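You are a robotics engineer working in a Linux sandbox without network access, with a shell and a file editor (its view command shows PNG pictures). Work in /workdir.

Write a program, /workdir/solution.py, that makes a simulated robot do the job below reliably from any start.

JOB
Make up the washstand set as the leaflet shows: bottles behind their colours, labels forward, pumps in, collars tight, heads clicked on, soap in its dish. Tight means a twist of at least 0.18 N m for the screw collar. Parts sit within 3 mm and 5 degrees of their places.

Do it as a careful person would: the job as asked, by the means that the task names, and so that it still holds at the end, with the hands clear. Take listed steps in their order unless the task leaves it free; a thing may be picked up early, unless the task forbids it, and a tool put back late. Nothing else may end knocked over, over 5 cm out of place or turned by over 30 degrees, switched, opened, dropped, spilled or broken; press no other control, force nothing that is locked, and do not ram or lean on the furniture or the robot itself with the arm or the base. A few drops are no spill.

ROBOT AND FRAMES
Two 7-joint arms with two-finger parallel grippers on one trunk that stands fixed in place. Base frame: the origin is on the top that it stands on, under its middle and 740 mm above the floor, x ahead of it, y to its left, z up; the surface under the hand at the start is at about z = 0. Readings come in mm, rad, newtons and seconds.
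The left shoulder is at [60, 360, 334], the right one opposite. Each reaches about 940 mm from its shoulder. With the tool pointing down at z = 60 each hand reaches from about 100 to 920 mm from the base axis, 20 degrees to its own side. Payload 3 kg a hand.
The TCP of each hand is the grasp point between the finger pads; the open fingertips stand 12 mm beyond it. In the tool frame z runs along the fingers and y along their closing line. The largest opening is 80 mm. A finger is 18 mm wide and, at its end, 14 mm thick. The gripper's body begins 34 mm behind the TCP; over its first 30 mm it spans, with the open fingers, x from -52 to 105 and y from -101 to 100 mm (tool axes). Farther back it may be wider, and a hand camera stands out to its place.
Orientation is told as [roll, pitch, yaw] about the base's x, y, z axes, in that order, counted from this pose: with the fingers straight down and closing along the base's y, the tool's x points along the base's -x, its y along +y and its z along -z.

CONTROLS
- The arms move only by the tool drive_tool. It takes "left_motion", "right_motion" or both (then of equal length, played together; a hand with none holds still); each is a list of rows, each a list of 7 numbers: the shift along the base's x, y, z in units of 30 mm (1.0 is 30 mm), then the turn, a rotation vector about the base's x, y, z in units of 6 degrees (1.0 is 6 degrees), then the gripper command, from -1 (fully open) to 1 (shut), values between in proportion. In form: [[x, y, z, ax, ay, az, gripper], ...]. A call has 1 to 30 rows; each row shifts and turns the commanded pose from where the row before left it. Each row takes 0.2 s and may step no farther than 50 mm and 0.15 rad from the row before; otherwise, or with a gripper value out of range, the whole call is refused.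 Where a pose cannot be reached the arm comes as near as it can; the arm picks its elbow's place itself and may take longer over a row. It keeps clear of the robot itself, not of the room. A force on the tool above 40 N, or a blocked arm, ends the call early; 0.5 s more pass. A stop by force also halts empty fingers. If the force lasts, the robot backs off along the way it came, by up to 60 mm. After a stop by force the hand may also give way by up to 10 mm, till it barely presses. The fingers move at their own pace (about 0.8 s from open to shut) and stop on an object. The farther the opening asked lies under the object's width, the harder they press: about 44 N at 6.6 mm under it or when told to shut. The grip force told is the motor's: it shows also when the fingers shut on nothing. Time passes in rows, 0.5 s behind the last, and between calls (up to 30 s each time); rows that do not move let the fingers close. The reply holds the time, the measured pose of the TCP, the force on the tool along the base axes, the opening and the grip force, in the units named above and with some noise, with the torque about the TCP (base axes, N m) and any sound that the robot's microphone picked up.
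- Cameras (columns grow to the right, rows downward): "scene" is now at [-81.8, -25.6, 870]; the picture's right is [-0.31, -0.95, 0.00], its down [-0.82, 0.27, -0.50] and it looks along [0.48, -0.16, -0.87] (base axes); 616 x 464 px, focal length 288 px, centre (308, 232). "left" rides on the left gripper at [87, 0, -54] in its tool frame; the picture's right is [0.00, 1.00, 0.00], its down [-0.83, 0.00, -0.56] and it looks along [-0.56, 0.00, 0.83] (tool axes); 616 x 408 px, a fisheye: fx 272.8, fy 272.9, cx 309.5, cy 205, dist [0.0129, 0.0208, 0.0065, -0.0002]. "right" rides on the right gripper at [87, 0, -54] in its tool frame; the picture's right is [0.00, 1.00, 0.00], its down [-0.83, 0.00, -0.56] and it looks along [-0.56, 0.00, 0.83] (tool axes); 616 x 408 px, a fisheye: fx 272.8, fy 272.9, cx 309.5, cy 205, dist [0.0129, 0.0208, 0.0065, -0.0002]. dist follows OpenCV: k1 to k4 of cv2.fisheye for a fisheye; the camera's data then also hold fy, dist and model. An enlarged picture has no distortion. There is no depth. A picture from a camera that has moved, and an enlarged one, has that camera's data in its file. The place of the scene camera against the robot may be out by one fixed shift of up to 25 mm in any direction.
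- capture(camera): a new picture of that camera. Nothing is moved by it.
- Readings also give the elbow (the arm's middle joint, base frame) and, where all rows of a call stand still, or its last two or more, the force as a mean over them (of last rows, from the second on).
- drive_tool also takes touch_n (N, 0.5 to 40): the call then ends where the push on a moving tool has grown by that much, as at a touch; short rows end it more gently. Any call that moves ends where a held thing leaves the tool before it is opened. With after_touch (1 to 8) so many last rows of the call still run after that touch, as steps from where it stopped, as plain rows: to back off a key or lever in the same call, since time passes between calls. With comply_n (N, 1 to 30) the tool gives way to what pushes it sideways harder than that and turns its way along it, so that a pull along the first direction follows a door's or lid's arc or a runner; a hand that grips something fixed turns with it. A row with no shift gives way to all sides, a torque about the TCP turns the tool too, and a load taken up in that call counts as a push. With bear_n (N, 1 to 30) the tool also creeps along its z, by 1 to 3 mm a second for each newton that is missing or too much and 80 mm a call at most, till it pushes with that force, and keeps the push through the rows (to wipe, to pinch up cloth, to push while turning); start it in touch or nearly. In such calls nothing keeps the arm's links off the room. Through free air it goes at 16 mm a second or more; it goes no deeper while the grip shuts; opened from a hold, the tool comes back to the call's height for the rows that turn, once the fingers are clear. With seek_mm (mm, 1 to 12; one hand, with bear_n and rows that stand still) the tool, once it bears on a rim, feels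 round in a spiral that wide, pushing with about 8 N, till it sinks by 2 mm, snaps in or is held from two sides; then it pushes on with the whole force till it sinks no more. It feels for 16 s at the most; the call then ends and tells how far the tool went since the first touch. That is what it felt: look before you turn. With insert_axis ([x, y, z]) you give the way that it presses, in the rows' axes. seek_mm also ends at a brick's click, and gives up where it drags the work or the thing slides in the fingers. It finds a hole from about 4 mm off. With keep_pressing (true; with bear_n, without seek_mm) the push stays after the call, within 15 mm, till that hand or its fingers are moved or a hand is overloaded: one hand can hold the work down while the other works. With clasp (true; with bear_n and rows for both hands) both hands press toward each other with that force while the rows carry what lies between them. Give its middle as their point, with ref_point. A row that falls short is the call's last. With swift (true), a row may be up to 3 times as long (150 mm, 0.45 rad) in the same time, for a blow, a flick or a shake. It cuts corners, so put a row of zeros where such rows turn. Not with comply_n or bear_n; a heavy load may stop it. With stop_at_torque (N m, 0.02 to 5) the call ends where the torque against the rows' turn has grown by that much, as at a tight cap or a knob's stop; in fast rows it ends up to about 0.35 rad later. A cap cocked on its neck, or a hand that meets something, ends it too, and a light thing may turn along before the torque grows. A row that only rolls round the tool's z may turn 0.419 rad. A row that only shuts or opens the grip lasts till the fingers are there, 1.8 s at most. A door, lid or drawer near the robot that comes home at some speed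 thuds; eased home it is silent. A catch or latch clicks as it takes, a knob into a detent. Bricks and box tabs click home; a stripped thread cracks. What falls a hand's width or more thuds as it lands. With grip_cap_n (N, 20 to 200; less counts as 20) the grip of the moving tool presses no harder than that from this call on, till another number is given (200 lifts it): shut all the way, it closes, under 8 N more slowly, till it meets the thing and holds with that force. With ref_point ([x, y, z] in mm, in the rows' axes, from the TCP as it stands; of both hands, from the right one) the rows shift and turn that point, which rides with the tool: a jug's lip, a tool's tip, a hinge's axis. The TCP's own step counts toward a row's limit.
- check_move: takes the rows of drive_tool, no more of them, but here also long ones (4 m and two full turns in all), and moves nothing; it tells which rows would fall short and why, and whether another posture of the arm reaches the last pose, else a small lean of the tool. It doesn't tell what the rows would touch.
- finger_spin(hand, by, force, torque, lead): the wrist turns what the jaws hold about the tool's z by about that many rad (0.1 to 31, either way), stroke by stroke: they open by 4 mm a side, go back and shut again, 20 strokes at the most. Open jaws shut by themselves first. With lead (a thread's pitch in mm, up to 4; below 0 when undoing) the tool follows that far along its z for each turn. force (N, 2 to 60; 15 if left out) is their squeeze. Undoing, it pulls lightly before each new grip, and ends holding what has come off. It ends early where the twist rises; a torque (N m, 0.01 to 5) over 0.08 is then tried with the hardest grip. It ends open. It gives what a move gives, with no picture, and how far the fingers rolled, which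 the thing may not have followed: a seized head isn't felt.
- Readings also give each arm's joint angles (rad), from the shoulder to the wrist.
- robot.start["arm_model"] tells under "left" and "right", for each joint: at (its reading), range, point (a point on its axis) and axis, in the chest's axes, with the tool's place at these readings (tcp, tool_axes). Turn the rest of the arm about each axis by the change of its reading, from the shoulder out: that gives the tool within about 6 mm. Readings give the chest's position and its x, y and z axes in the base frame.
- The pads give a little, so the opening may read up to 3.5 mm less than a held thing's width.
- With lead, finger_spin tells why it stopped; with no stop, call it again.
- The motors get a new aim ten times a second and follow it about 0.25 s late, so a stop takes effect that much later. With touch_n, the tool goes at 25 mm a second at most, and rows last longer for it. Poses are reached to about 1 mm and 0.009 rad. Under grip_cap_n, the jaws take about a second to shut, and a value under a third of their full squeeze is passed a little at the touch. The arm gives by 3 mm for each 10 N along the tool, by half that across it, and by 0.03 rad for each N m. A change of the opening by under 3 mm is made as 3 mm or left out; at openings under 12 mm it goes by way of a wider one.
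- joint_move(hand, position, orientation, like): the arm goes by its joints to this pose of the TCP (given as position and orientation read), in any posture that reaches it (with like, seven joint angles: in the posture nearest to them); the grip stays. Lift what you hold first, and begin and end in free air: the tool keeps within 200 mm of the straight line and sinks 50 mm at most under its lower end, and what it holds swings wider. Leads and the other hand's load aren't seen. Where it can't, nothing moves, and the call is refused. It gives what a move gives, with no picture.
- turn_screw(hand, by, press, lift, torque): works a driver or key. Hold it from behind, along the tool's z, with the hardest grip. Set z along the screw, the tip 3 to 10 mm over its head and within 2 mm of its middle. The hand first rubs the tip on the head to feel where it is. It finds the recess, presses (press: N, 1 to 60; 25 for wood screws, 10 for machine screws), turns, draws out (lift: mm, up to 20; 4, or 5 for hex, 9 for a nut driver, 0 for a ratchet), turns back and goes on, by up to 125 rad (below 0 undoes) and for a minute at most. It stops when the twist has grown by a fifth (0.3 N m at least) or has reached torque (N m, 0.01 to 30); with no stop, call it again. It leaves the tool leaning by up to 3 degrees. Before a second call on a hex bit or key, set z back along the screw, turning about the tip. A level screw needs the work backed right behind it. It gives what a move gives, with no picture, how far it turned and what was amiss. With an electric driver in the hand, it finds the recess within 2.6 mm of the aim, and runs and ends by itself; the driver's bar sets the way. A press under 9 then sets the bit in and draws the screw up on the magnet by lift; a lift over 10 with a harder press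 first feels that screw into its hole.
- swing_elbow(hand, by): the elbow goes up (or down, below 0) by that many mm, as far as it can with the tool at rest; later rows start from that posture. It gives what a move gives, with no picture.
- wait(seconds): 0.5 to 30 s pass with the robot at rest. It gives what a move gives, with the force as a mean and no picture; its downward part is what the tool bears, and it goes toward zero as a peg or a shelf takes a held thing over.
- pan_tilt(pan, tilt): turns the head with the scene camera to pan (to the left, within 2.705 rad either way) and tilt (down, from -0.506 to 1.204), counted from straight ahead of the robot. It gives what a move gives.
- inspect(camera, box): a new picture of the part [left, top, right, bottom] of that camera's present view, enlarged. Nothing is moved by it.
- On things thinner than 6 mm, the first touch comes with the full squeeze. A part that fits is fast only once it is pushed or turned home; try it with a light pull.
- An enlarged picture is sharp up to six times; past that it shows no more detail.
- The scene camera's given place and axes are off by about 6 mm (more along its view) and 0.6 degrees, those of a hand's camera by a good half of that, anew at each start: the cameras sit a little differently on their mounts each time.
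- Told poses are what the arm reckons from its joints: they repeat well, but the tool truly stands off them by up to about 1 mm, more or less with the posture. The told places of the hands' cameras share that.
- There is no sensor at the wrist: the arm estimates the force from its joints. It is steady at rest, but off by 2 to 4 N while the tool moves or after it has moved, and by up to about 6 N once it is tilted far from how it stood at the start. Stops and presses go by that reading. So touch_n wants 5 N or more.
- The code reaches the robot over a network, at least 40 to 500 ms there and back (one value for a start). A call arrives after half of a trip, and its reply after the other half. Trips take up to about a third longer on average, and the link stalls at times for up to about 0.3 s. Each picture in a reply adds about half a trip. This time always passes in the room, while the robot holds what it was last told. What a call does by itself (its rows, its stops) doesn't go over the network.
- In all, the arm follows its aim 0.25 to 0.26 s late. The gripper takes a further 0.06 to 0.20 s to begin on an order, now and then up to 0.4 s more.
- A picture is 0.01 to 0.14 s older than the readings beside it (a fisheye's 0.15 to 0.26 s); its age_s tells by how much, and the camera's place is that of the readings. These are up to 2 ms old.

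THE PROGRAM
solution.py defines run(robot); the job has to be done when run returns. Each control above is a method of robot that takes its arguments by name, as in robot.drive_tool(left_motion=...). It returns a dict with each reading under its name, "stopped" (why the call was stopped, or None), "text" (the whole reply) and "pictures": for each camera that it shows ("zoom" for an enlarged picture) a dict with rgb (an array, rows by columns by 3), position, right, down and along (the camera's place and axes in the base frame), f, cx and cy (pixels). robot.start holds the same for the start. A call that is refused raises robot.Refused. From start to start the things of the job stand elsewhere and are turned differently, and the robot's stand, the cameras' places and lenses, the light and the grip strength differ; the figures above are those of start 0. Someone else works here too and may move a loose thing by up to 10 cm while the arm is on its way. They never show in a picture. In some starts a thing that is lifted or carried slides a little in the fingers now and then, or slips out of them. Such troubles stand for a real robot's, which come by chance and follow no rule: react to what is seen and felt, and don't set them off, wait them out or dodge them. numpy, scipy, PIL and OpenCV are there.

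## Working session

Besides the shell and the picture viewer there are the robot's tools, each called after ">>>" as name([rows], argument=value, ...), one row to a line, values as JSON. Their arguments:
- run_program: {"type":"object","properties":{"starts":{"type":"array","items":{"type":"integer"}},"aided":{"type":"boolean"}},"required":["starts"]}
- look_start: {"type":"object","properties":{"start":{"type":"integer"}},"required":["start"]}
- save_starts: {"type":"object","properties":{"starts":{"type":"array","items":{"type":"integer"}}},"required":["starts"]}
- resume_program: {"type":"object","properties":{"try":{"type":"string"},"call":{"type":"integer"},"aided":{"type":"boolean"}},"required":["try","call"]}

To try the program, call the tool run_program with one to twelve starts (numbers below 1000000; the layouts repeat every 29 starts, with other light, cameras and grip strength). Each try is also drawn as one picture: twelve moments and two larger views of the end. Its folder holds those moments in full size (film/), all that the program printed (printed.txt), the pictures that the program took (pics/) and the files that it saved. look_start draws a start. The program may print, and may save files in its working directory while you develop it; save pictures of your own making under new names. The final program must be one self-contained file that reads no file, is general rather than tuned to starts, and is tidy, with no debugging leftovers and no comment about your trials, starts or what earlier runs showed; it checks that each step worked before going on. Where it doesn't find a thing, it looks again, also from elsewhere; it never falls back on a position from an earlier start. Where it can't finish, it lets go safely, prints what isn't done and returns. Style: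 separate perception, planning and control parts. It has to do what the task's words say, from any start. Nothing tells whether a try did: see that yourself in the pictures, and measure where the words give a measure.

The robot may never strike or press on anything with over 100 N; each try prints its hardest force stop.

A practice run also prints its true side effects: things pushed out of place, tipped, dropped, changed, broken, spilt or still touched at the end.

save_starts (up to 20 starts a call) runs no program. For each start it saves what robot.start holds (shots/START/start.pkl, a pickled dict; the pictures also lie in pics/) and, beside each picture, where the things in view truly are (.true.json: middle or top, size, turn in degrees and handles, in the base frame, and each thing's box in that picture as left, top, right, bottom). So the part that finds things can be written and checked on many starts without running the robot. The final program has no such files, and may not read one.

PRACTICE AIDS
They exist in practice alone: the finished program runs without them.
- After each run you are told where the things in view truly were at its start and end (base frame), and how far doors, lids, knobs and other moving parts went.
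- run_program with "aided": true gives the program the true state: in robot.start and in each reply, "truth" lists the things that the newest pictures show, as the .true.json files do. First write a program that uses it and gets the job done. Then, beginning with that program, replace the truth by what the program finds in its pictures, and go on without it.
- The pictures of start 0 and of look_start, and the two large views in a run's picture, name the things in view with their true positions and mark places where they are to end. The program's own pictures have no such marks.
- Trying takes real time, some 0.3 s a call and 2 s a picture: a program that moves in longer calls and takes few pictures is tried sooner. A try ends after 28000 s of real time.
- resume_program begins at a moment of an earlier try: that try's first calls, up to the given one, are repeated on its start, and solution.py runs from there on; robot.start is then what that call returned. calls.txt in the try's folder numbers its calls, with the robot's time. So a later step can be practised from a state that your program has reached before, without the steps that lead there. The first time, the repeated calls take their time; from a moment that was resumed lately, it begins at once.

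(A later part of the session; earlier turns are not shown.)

```bash
cd /workdir && cat dev/truth.py; cat src/p1_shapes.py | sed -n 1,193p
```

```text
def true_of(part,pose,truth):
    key={'pump':'insert','head':'pump head'}.get(part.name,part.name.replace(' bottle',' pump bottle'))
    ts=[t for t in truth or [] if key in t['name']]; m=place(pose,part.shape.middle)
    return min(ts,key=lambda t:np.linalg.norm(np.array(t['centre'])-m)) if ts else None
def vs_truth(part,pose):
    t=true_of(part,pose,_REC.truth)
    if not t: return ''
    m=place(pose,{'pump':(0,0,-35.5),'head':(0,-11.5,12),'collar':(0,0,9.2)}.get(part.name,part.shape.middle))
    y='' if part.kind and not part.kind.look_alike else f" yaw {wrap(np.degrees(yaw_of(pose))-t['yaw'],180 if part.name in('soap','stand') else 360):.1f}"
    return f"|err {(m-t['centre']).round(1)}{y} tilt {tilt_of(pose)/DEG:.1f}/{t['tilt']}"
def dbg_scene(w):
    seen={}
    for n,k,r in _REC.log:
        if isinstance(r,dict):
            for t in r.get('truth') or []: seen[t['name'],tuple(t['centre'])]=t
    if not seen: return
    old,_REC.truth=_REC.truth,list(seen.values())
    dbg('scene:','; '.join(t.name+vs_truth(t,t.pose)[4:].split(' tilt')[0] for t in w.scene.things if t.name not in('mast','arm foot','wall','left hand')),w.colours); _REC.truth=old
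def near_truth(key,xy):
    ts=[t for t in _REC.truth or [] if key in t['name']]
    return min(ts,key=lambda t:np.linalg.norm(np.array(t['centre'][:2])-xy)) if ts else {'yaw':np.nan,'centre':[np.nan]*3,'foot_top_z':[np.nan]*2,'tilt':0}
def dbg_stroke(arm,tight,total,turned,through,want):
    if total>6.2*np.pi or not through:
        t=near_truth('collar',tight[:2,3]); dbg('stroke',round(total/DEG),round(turned/DEG),'' if through else 'STOP','Tz',arm.reading['right_torque'][2],'dz',round(arm.tool[2,3]-want[2,3],1),'true yaw',t['yaw'],t['foot_top_z'][0])
def dbg_push(arm,start,deep):
    h=near_truth('pump head',start[:2,3]); snap='snap' in arm.reading['text']
    if snap or arm.reading['stopped'] or globals().get('LOUD') or start[2,3]-deep[2,3]>23: dbg('PUSH','SNAP' if snap else '-','cmd',(deep-start)[:3,3],'moved',(arm.tool-start)[:3,3],'F',arm.reading['right_force'],'head z',h['centre'][2],'tilt',h['tilt'],'lean',round(np.degrees(np.arccos(-start[2,2]))))
"""Makes up the washstand set with the right arm and its hand camera.

The file has five parts: geometry and shapes, perception, planning, control and the job.
Lengths are in mm and angles in rad; a pose is a 4 x 4 matrix in the base frame.
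"""
import copy
import itertools
from contextlib import suppress
from dataclasses import dataclass, field

import cv2
import numpy as np
from scipy.spatial import cKDTree
from scipy.spatial.transform import Rotation

# ======================================================================================
# Geometry and shapes
# ======================================================================================

DEG = np.pi / 180
UP = np.array([0.0, 0.0, 1.0])
TOOL_DOWN = np.diag([-1.0, 1.0, -1.0])
CORNERS = np.array(list(itertools.product((0, 1), repeat=3)))


class Trouble(Exception):
    """A step did not go as planned."""


class NoWay(Trouble):
    """The arm cannot get to a pose, but has touched nothing."""


class Gone(Trouble):
    """The fingers have found a part missing from the set."""


def turn(axis, angle):
    """Rotation matrices about a coordinate axis (0, 1 or 2), one for each angle."""
    angle = np.asarray(angle, float)
    i, j = (axis + 1) % 3, (axis + 2) % 3
    matrix = np.zeros(angle.shape + (3, 3))
    matrix[..., axis, axis] = 1
    matrix[..., i, i] = matrix[..., j, j] = np.cos(angle)
    matrix[..., j, i] = np.sin(angle)
    matrix[..., i, j] = -np.sin(angle)
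    return matrix


def make_pose(position=(0, 0, 0), rotation=np.eye(3)):
    position, rotation = np.asarray(position, float), np.asarray(rotation, float)
    pose = np.zeros(np.broadcast_shapes(position.shape[:-1], rotation.shape[:-2]) + (4, 4))
    pose[..., :3, :3], pose[..., :3, 3], pose[..., 3, 3] = rotation, position, 1
    return pose


def flat_pose(x, y, z=0.0, yaw=0.0):
    return make_pose((x, y, z), turn(2, yaw))


def tool_rotation(heading, lean):
    """The tool pointing down, camera opposite the heading, wrist leaning toward the heading."""
    return turn(2, heading) @ turn(1, lean) @ TOOL_DOWN


def inverse(pose):
    return np.linalg.inv(pose)


def place(pose, points):
    return np.asarray(points, float) @ pose[:3, :3].T + pose[:3, 3]


def shifted(pose, offset):
    return make_pose(offset) @ pose


def raised(pose, height):
    return shifted(pose, height * UP)


def spun(pose, centre, angle):
    """The pose turned about the vertical line through a point."""
    return make_pose(centre, turn(2, angle)) @ shifted(pose, -np.asarray(centre))


def wrap(angle, period=2 * np.pi):
    return (angle + period / 2) % period - period / 2


def unit(vectors):
    return vectors / np.maximum(np.linalg.norm(vectors, axis=-1, keepdims=True), 1e-12)


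def yaw_of(pose):
    return np.arctan2(pose[..., 1, 0], pose[..., 0, 0])


def tilt_of(pose):
    return np.arccos(np.clip(pose[..., 2, 2], -1, 1))


def rotation_vector(rotation):
    return Rotation.from_matrix(rotation).as_rotvec()


def from_rotation_vector(vector):
    return Rotation.from_rotvec(vector).as_matrix()


def angle_between(a, b):
    return np.linalg.norm(rotation_vector(a[:3, :3].T @ b[:3, :3]))


def box(x, y, z):
    """A box as its lowest and highest corner; a single number means that far to both sides."""
    return np.array([span if np.ndim(span) else (-span, span) for span in (x, y, z)], float).T


def box_corners(extent):
    return extent[CORNERS, np.arange(3)]


def box_skin(extent, step):
    """Points on the faces of a box."""
    counts = np.ceil((extent[1] - extent[0]) / step).astype(int) + 1
    grid = np.stack(np.meshgrid(*map(np.linspace, extent[0], extent[1], counts)), -1).reshape(-1, 3)
    return grid[(grid[:, None] == extent).any((1, 2))]


def sheet(corner, across, along, step):
    """Points on the parallelogram that two edges span from a corner."""
    a, b = (np.linspace(0, 1, 2 + int(np.linalg.norm(edge) / size)) for edge, size in zip((across, along), step))
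    return (corner + a[:, None, None] * across + b[:, None] * along).reshape(-1, len(corner))


def ring(radius, z, count=36):
    angles = np.linspace(0, 2 * np.pi, count, endpoint=False)
    return np.stack([radius * np.cos(angles), radius * np.sin(angles), np.full(count, z)], 1)


def lathe(*profile):
    """Corners of a round convex body, from (radius, z) pairs."""
    return np.vstack([ring(radius, z) for radius, z in profile])


def rounded_box(half_x, half_y, bottom, top, radius):
    slopes = np.linspace(-np.pi / 2, np.pi / 2, 9)
    ball = np.vstack([ring(np.cos(s), np.sin(s), 16) for s in slopes]).round(6)
    core = box(half_x - radius, half_y - radius, (bottom + radius, top - radius))
    return np.vstack([corner + radius * ball[(ball * (2 * side - 1) >= 0).all(1)]
                      for corner, side in zip(box_corners(core), CORNERS)])


def tube(start, end, radius):
    start, end = np.array(start, float), np.array(end, float)
    across = np.linalg.svd((end - start)[None])[2][1:]
    rim = ring(radius, 0, 12)[:, :2] @ across
    return np.vstack([start + rim, end + rim])


def loop(points):
    """The edges of a closed polygon, as pairs of points."""
    points = np.asarray(points, float)
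    return np.stack([points, np.roll(points, -1, 0)], 1)


def rectangle(x, y, half_x, half_y, z):
    return loop([(x - half_x, y - half_y, z), (x + half_x, y - half_y, z),
                 (x + half_x, y + half_y, z), (x - half_x, y + half_y, z)])


@dataclass
class Shape:
    """A thing's form in its own frame."""
    pieces: list                 # convex point sets whose union gives the outline
    boxes: list                  # a coarse hull, for hiding and for collisions
    creases: np.ndarray = field(default_factory=lambda: np.zeros((0, 2, 3)))
    skin: np.ndarray = None      # points for collisions; those on the boxes if left out

    def __post_init__(self):
        corners = np.vstack([box_corners(extent) for extent in self.boxes])
        self.bounds = np.array([corners.min(0), corners.max(0)])
        self.middle = self.bounds.mean(0)
        self.bulk = max(self.boxes, key=lambda extent: np.prod(extent[1] - extent[0])).mean(0)
        self.radius = np.linalg.norm(self.bounds[1] - self.middle)
        if self.skin is None:
            self.skin = np.vstack([box_skin(extent, np.clip(self.radius / 14, 6, 24)) for extent in self.boxes])

    def resting(self, down):
        """The pose in which the shape lies on the table with this direction of its own pointing down."""
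        rotation = Rotation.align_vectors([-UP], [down])[0].as_matrix()
        return make_pose(-(np.vstack(self.pieces) @ rotation[2]).min() * UP, rotation)
```

```bash
cd /workdir && grep -h "\] spot" runs/02[4-8]*/dbg.txt | awk '{n=NF; if ($(n-3)>0.55 && $(n-2)<0.83) print}' | cut -c1-130 | head -30; grep -h "\] spot" runs/02[4-8]*/dbg.txt | wc -l
```

```text
[33] spot green 0.69 [  68. -128.   60.] [array([  64., -132.,   60.])] bottle 0.84 0.8 1.0 0
[290] spot black 0.51 [ 200. -256.   17.] [array([ 196., -256.,   17.])] head 0.85 0.81 1.0 180
[577] spot black 0.53 [ 592. -456.   17.] [array([ 592., -460.,   17.])] head 0.83 0.82 1.0 95
[704] spot black 0.54 [ 592. -456.   17.] [array([ 592., -452.,   17.])] head 0.8 0.77 1.0 94
[725] spot black 0.54 [ 592. -456.   17.] [array([ 596., -452.,   17.])] head 0.75 0.81 1.0 94
[759] spot black 0.54 [ 592. -456.   17.] [array([ 592., -460.,   17.])] head 0.82 0.78 1.0 96
[780] spot black 0.54 [ 592. -456.   17.] [array([ 596., -456.,   17.])] head 0.77 0.78 1.0 94
[799] spot black 0.53 [ 596. -456.   17.] [array([ 592., -452.,   17.])] head 0.79 0.75 1.0 93
[289] spot black 0.58 [152.  68.  17.] [array([152.,  76.,  17.])] head 0.79 0.82 1.0 92
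[35] spot green 0.71 [120. -72.  60.] [array([104., -76.,  60.])] bottle 0.73 0.78 1.0 0
[595] spot pink 0.1 [ 276. -684.   17.] [array([ 260., -664.,   17.])] soap 0.68 0.66 1.0 91
[643] spot pink 0.1 [ 240. -644.   17.] [array([ 212., -628.,   17.])] soap 0.64 0.66 1.0 78
[680] spot pink 0.18 [ 144. -548.   17.] [array([ 120., -532.,   17.])] soap 0.62 0.64 1.0 80
[704] spot pink 0.11 [ 220. -624.   17.] [array([ 212., -628.,   17.])] soap 0.65 0.66 1.0 0
[786] spot pink 0.11 [ 220. -624.   17.] [array([ 224., -632.,   17.])] soap 0.65 0.66 1.0 81
[848] spot pink 0.1 [ 280. -684.   17.] [] soap 0.56 0.62 1.0 99
[900] spot pink 0.1 [ 240. -644.   17.] [array([ 236., -640.,   17.])] soap 0.64 0.63 1.0 93
[936] spot pink 0.13 [ 228. -636.   17.] [] soap 0.67 0.66 1.0 72
[963] spot pink 0.11 [ 220. -624.   17.] [array([ 220., -628.,   17.])] soap 0.65 0.64 1.0 90
304
```

```bash
cd /workdir && cat src/p2_see.py
```

```text
# ======================================================================================
# Perception
# ======================================================================================

CAMERA_IN_TOOL = make_pose((86.4, 0, -53.9), [[0, -0.8267, -0.5626], [1, 0, 0], [0, -0.5626, 0.8267]])
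COARSE = (14, 10, 7, 5, 3.5)     # how far an outline looks for its edges, step by step
FINE = (2.5, 1.6, 1.0, 0.7, 0.7)


def ramp(values, low, high):
    return np.clip((values - low) / (high - low), 0, 1)


# How like a colour a pixel is, from its red/green, blue/green and brightness against the wood's.
COLOURS = {
    'yellow': lambda r, b, v: ramp(-b - r, 0.4, 0.8) * ramp(r, -0.6, -0.4) * ramp(v, -1.3, -0.9),
    'green': lambda r, b, v: ramp(-r - 0.5 * b, 0.35, 0.65) * ramp(r, -0.35, -0.55) * ramp(b, 0.5, 0.3),
    'purple': lambda r, b, v: ramp(b, 0.55, 0.85) * ramp(r, -0.3, -0.15),
    'pink': lambda r, b, v: (ramp(r + 0.55 * b, 0.0, 0.1) * ramp(r, 0.45, 0.3) * ramp(b, 0.06, 0.18)
                             * ramp(b, 0.75, 0.6) * ramp(v, -0.8, -0.5)),
    'black': lambda r, b, v: ramp(v - 0.9 * np.clip(b, -0.3, 0.45), -0.8, -1.3) * ramp(b, 0.9, 0.7)
                             * ramp(r, -0.7, -0.5),
    'pale': lambda r, b, v: (ramp(b - r, 0.25, 0.5) * ramp(b, 0.8, 0.65) * ramp(r, -0.55, -0.42)
                             * ramp(r, -0.04, -0.12) * ramp(v, -1.0, -0.6)),
    'wood': lambda r, b, v: (ramp(b - r, 0.5, 0.3) * ramp(b, -0.65, -0.45) * ramp(abs(r + 0.4 * b), 0.22, 0.12)
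                             * ramp(v, -1.5, -1.1)),
    'black or grey': lambda r, b, v: np.maximum(COLOURS['black'](r, b, v), COLOURS['pale'](r, b, v)),
    'warm pale': lambda r, b, v: (ramp(b - r, 0.12, 0.36) * ramp(b, 0.8, 0.65) * ramp(r, -0.55, -0.42)
                                  * ramp(r, 0.0, -0.07) * ramp(v, -1.0, -0.6)),
    'warm pink': lambda r, b, v: np.maximum(COLOURS['pink'](r, b, v), ramp(r + 0.55 * b, 0.13, 0.24)
                                            * ramp(r, 0.65, 0.52) * ramp(b, 0.5, 0.35) * ramp(v, -1.5, -1.1)),
}
# A sheen turns black parts grey, and light from the table warms the sides of the light ones.
SHADES = {'black': ('black', 'black or grey'), 'pale': ('pale', 'warm pale'), 'pink': ('warm pink',)}


def tints(rgb):
    logs = np.log(cv2.GaussianBlur(rgb.astype(np.float32), (0, 0), 0.7) + 6)
    return np.dstack([logs[..., 0] - logs[..., 1], logs[..., 2] - logs[..., 1], logs.max(2)])


def read(image, pixels):
    """The image's values at pixel places given as rows of (column, row) pairs."""
    return cv2.remap(image, pixels.astype(np.float32), None, cv2.INTER_LINEAR, borderMode=cv2.BORDER_REPLICATE)


def to_pixels(lens, local):
    """Projects points that are given in the camera's axes."""
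    x, y, z = np.moveaxis(local, -1, 0)
    if lens.get('model') == 'fisheye':
        across = np.hypot(x, y) + 1e-9
        angle = np.minimum(np.arctan2(across, z), 1.5)
        gain = angle * np.polyval(np.r_[lens['dist'][::-1], 1], angle ** 2) / across
    else:
        gain = 1 / np.maximum(z, 1.0)
    return np.stack([lens['cx'] - 0.5 + lens['f'] * gain * x,
                     lens['cy'] - 0.5 + lens.get('fy', lens['f']) * gain * y], -1)


def crosses(start, ways, boxes):
    """Which of the lines from a start, each as long as its way, meet any of the boxes."""
    low, high = ((boxes[:, side, None] - start) / ways for side in (0, 1))
    enter, leave = np.minimum(low, high).max(2), np.maximum(low, high).min(2)
    return ((enter < leave) & (enter < 1) & (leave > 0)).any(0)


def blocked(eye, points, blockers):
    """Which of the points lie behind or inside any of the (pose, boxes) pairs, seen from the eye."""
    hidden = np.zeros(len(points), bool)
    for pose, boxes in blockers:
        back, boxes = inverse(pose), np.array(boxes)
        start = place(back, eye)
        ways = place(back, points) - start
        ways[abs(ways) < 1e-9] = 1e-9
        near = crosses(start, ways, np.array([[boxes[:, 0].min(0), boxes[:, 1].max(0)]]))
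        hidden[near] |= crosses(start, ways[near], boxes)
    return hidden


@dataclass
class Calibration:
    """What is learnt about the hand camera at the start."""
    mount: np.ndarray = field(default_factory=lambda: np.eye(4))   # its true pose against the told one
    wood: np.ndarray = None                                        # the table's tints


class Picture:
    """A picture of the hand camera, with the hand as it stood."""

    def __init__(self, data, calibration, hand):
        self.rgb, self.calibration, self.hand = data['rgb'], calibration, hand
        self.lens = {key: value for key, value in data.items() if key != 'rgb'}
        left, _, right = np.linalg.svd(np.stack([data['right'], data['down'], data['along']], 1))
        self.told = make_pose(data['position'], left @ right)
        self.maps = {}

    @property
    def camera(self):
        return self.told @ self.calibration.mount

    @property
    def eye(self):
        return self.camera[:3, 3]

    def project(self, points):
        camera = self.camera
        return to_pixels(self.lens, (points - camera[:3, 3]) @ camera[:3, :3])

    def shows(self, points, blockers=()):
        pixels = self.project(points)
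        inside = ((pixels > 4) & (pixels < np.array(self.rgb.shape[1::-1]) - 5)).all(1)
        inside &= unit(points - self.eye) @ self.camera[:3, 2] > 0.5
        inside[inside] = ~blocked(self.eye, points[inside], [self.hand, *blockers])
        return inside

    def map(self, name):
        """The smoothed picture ('rgb'), or how like a colour each pixel is."""
        if name not in self.maps:
            if name == 'rgb':
                self.maps[name] = cv2.GaussianBlur(self.rgb.astype(np.float32), (0, 0), 0.8)
            else:
                against_wood = np.moveaxis(tints(self.rgb) - self.calibration.wood, 2, 0)
                self.maps[name] = COLOURS[name](*against_wood).astype(np.float32)
        return self.maps[name]

    def likeness(self, colour, points):
        return read(self.map(colour), self.project(points)[None])[0]


def spread_along(edges, lengths, step):
    """Evenly spaced points on the edges, and the edge that each lies on."""
    ends = np.cumsum(lengths)
    marks = np.arange(step / 2, ends[-1], step)
    index = np.searchsorted(ends, marks)
    share = ((ends[index] - marks) / lengths[index])[:, None]
    return edges[index, 0] * share + edges[index, 1] * (1 - share), index


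def outline(picture, shape, pose, count=180):
    """Points of the shape's outline and creases: places, outward normals in the picture, which are outline."""
    pieces = [place(pose, piece) for piece in shape.pieces]
    mask = np.zeros(picture.rgb.shape[:2], np.uint8)
    edges = []
    for piece in pieces:
        pixels = np.clip(picture.project(piece), -1e4, 1e4).astype(np.float32)
        hull = cv2.convexHull(pixels, clockwise=False, returnPoints=False)[:, 0]
        cv2.fillConvexPoly(mask, np.round(pixels[hull] * 16).astype(np.int32), 1, shift=4)
        edges.append(loop(piece[hull]))
    outer_count = sum(map(len, edges))
    edges = np.vstack(edges + [place(pose, shape.creases)])
    along = np.diff(picture.project(edges), axis=1)[:, 0]
    lengths = np.linalg.norm(along, axis=1)
    shares = lengths + 0.5 * lengths.mean()      # so that tight bends, with their short edges, get their due
    points, index = spread_along(edges, shares, shares.sum() / count)
    normals, outer = unit(along[index])[:, ::-1] * (1, -1), index < outer_count
    covered = read(mask, (picture.project(points) + 2.5 * normals)[None])[0] > 0
    body = pose, [extent + [[0.4], [-0.4]] for extent in shape.boxes]
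    keep = ~np.where(outer, covered, blocked(picture.eye, points, [body]))
    return points[keep], normals[keep], outer[keep]


def slid_onto(picture, shape, colour, pose, reach):
    """Slides a pose on the level to where its outline best bounds the colour. Tells how well, and that pose."""
    points, normals, outer = outline(picture, shape, pose, 80)
    points, normals = points[outer], normals[outer]
    shifts = sheet((-reach, -reach, 0), np.array((2 * reach, 0, 0)), np.array((0, 2 * reach, 0)), (3, 3))
    pixels = picture.project(points + shifts[:, None])
    gap = 2.8 * picture.lens['f'] / np.linalg.norm(place(pose, shape.middle) - picture.eye) * normals
    contrasts = np.mean([read(picture.map(shade), pixels - gap) - read(picture.map(shade), pixels + gap)
                         for shade in SHADES.get(colour, [colour])], (0, 2))
    return contrasts.max(), shifted(pose, shifts[contrasts.argmax()])


@dataclass
class Edges:
    """Edges found next to a shape's outline in one picture."""
    points: np.ndarray       # on the shape
    slopes: np.ndarray       # mm that the outline moves outward for a mm that a point moves
    offsets: np.ndarray      # mm from the outline out to the edge
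    strengths: np.ndarray
    contrasts: np.ndarray    # the thing's colour inside the outline less that outside; nan at creases
    pixel: float             # mm for a pixel
    total: int               # outline points, the hidden ones too


def find_edges(picture, shape, colour, pose, reach, blockers):
    points, normals, outer = outline(picture, shape, pose)
    total = len(points)
    shown = picture.shows(points, blockers)
    if shown.sum() < 8:
        return None
    points, normals, outer = points[shown], normals[shown], outer[shown]
    pixels = picture.project(points)
    slopes = np.stack([((picture.project(points + 0.1 * axis) - pixels) * normals).sum(1) / 0.1
                       for axis in np.eye(3)], 1)
    scales = np.linalg.norm(slopes, axis=1)
    steps = np.maximum(reach * scales, 2.5) / 10
    line = pixels[:, None] + normals[:, None] * (steps[:, None] * np.arange(-15, 16))[..., None]

    shades = [picture.map(shade) for shade in SHADES.get(colour, [colour])]
    rgb = read(picture.map('rgb'), line)
    change = np.linalg.norm(rgb[:, 6:27] - rgb[:, 4:25], axis=2) / np.minimum(2 * steps, 2.5)[:, None]
    sums = np.cumsum([read(shade, line) for shade in shades], 2)
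    fall = (sums[..., 4:25] - sums[..., 0:21] - sums[..., 9:30] + sums[..., 5:26]).max(0) / 4
    belief = np.where(outer[:, None], 0.08 + np.maximum(fall, 0), 0.5)
    softened = change / (change + 0.25 * rgb[:, 5:26].mean(2) + 8)
    best = (softened * belief * np.exp(-0.5 * (np.arange(-10, 11) / 8) ** 2))[:, 1:-1].argmax(1) + 1
    rows = np.arange(len(points))
    for _ in range(3):
        best = np.clip(best + change[rows[:, None], best[:, None] + (-1, 0, 1)].argmax(1) - 1, 1, 19)
    before, peak, after = (change[rows, best + side] for side in (-1, 0, 1))
    between = np.clip(0.5 * (after - before) / np.maximum(2 * peak - before - after, 1e-6), -1, 1)
    strengths = ramp(softened[rows, best], 0.04, 0.2) * ramp(belief[rows, best], -0.1, 0.4)

    gap = np.maximum(1.2 * scales, 2)[:, None] * normals
    contrasts = np.max([np.subtract(*read(shade, np.stack([pixels - gap, pixels + gap]))) for shade in shades], 0)
    return Edges(points, slopes / scales[:, None], (best + between - 10) * steps / scales, strengths,
                 np.where(outer, contrasts, np.nan), 1 / np.median(scales), total)


@dataclass
class Fit:
    pose: np.ndarray
    seen: float = 0.0        # share of the outline that is in view
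    contrast: float = 0.0    # how much the thing's colour ends at the outline
    sharp: float = 0.0       # share of the outline in view with an edge right on it

    @property
    def score(self):
        return (self.contrast + self.sharp) / 2 * min(1.0, self.seen / 0.25)


def fit_pose(pictures, shape, colour, pose, slack, blockers=(), reaches=COARSE + FINE,
             axes=np.eye(3), pivot=None, mount_slack=None):
    """Moves the shape from a first pose till its outline lies on the pictures' edges.

    slack tells how far the pose may be out, along and about the given axes through the pivot (a point
    of the shape, its middle if left out). With mount_slack the camera's mount is corrected in the same go.
    """
    first, calibration, pivot = pose, pictures[0].calibration, shape.middle if pivot is None else pivot
    firmness = 1 / np.r_[slack, np.full(6, 1e-6) if mount_slack is None else mount_slack] ** 2
    found = []
    for reach in reaches:
        centre = place(pose, pivot)
        found = [(picture, find_edges(picture, shape, colour, pose, reach, blockers)) for picture in pictures]
        found = [(picture, edges) for picture, edges in found if edges]
        if not found:
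            return Fit(pose)
        rates = np.vstack([np.hstack([
            edges.slopes @ axes, np.cross(edges.points - centre, edges.slopes) @ axes,
            -edges.slopes @ picture.camera[:3, :3],
            -np.cross(edges.points - picture.eye, edges.slopes) @ picture.camera[:3, :3]])
            for picture, edges in found])
        offsets = np.concatenate([edges.offsets for _, edges in found])
        noise = np.concatenate([np.full(len(edges.points), max(0.15, 0.6 * edges.pixel, reach / 5))
                                for _, edges in found])
        trust = np.concatenate([edges.strengths * 30 / edges.total for _, edges in found]) / noise ** 2
        drift = np.r_[(centre - place(first, pivot)) @ axes,
                      rotation_vector(pose[:3, :3] @ first[:3, :3].T) @ axes,
                      calibration.mount[:3, 3], rotation_vector(calibration.mount[:3, :3])]
        drift[6:] *= mount_slack is not None
        step = np.zeros(12)
        for width in (4, 2, 1.5, 1.5):
            weights = trust / (1 + ((offsets - rates @ step) / (width * noise)) ** 2) ** 2
            step = np.linalg.solve((rates.T * weights) @ rates + np.diag(firmness),
                                   rates.T @ (weights * offsets) - firmness * drift)
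        move = make_pose(centre + axes @ step[:3], from_rotation_vector(axes @ step[3:6]))
        pose = move @ shifted(pose, -centre)
        if mount_slack is not None:
            calibration.mount = calibration.mount @ make_pose(step[6:9], from_rotation_vector(step[9:]))
    sharp = np.concatenate([(abs(e.offsets) < max(0.45, 1.2 * e.pixel)) & (e.strengths > 0.15) for _, e in found])
    contrasts = np.concatenate([edges.contrasts for _, edges in found])
    contrasts = contrasts[~np.isnan(contrasts)] if shape.pieces else sharp
    seen = max(len(edges.points) / edges.total for _, edges in found)
    return Fit(pose, seen, contrasts.mean() if len(contrasts) else 0.0, sharp.mean())
```

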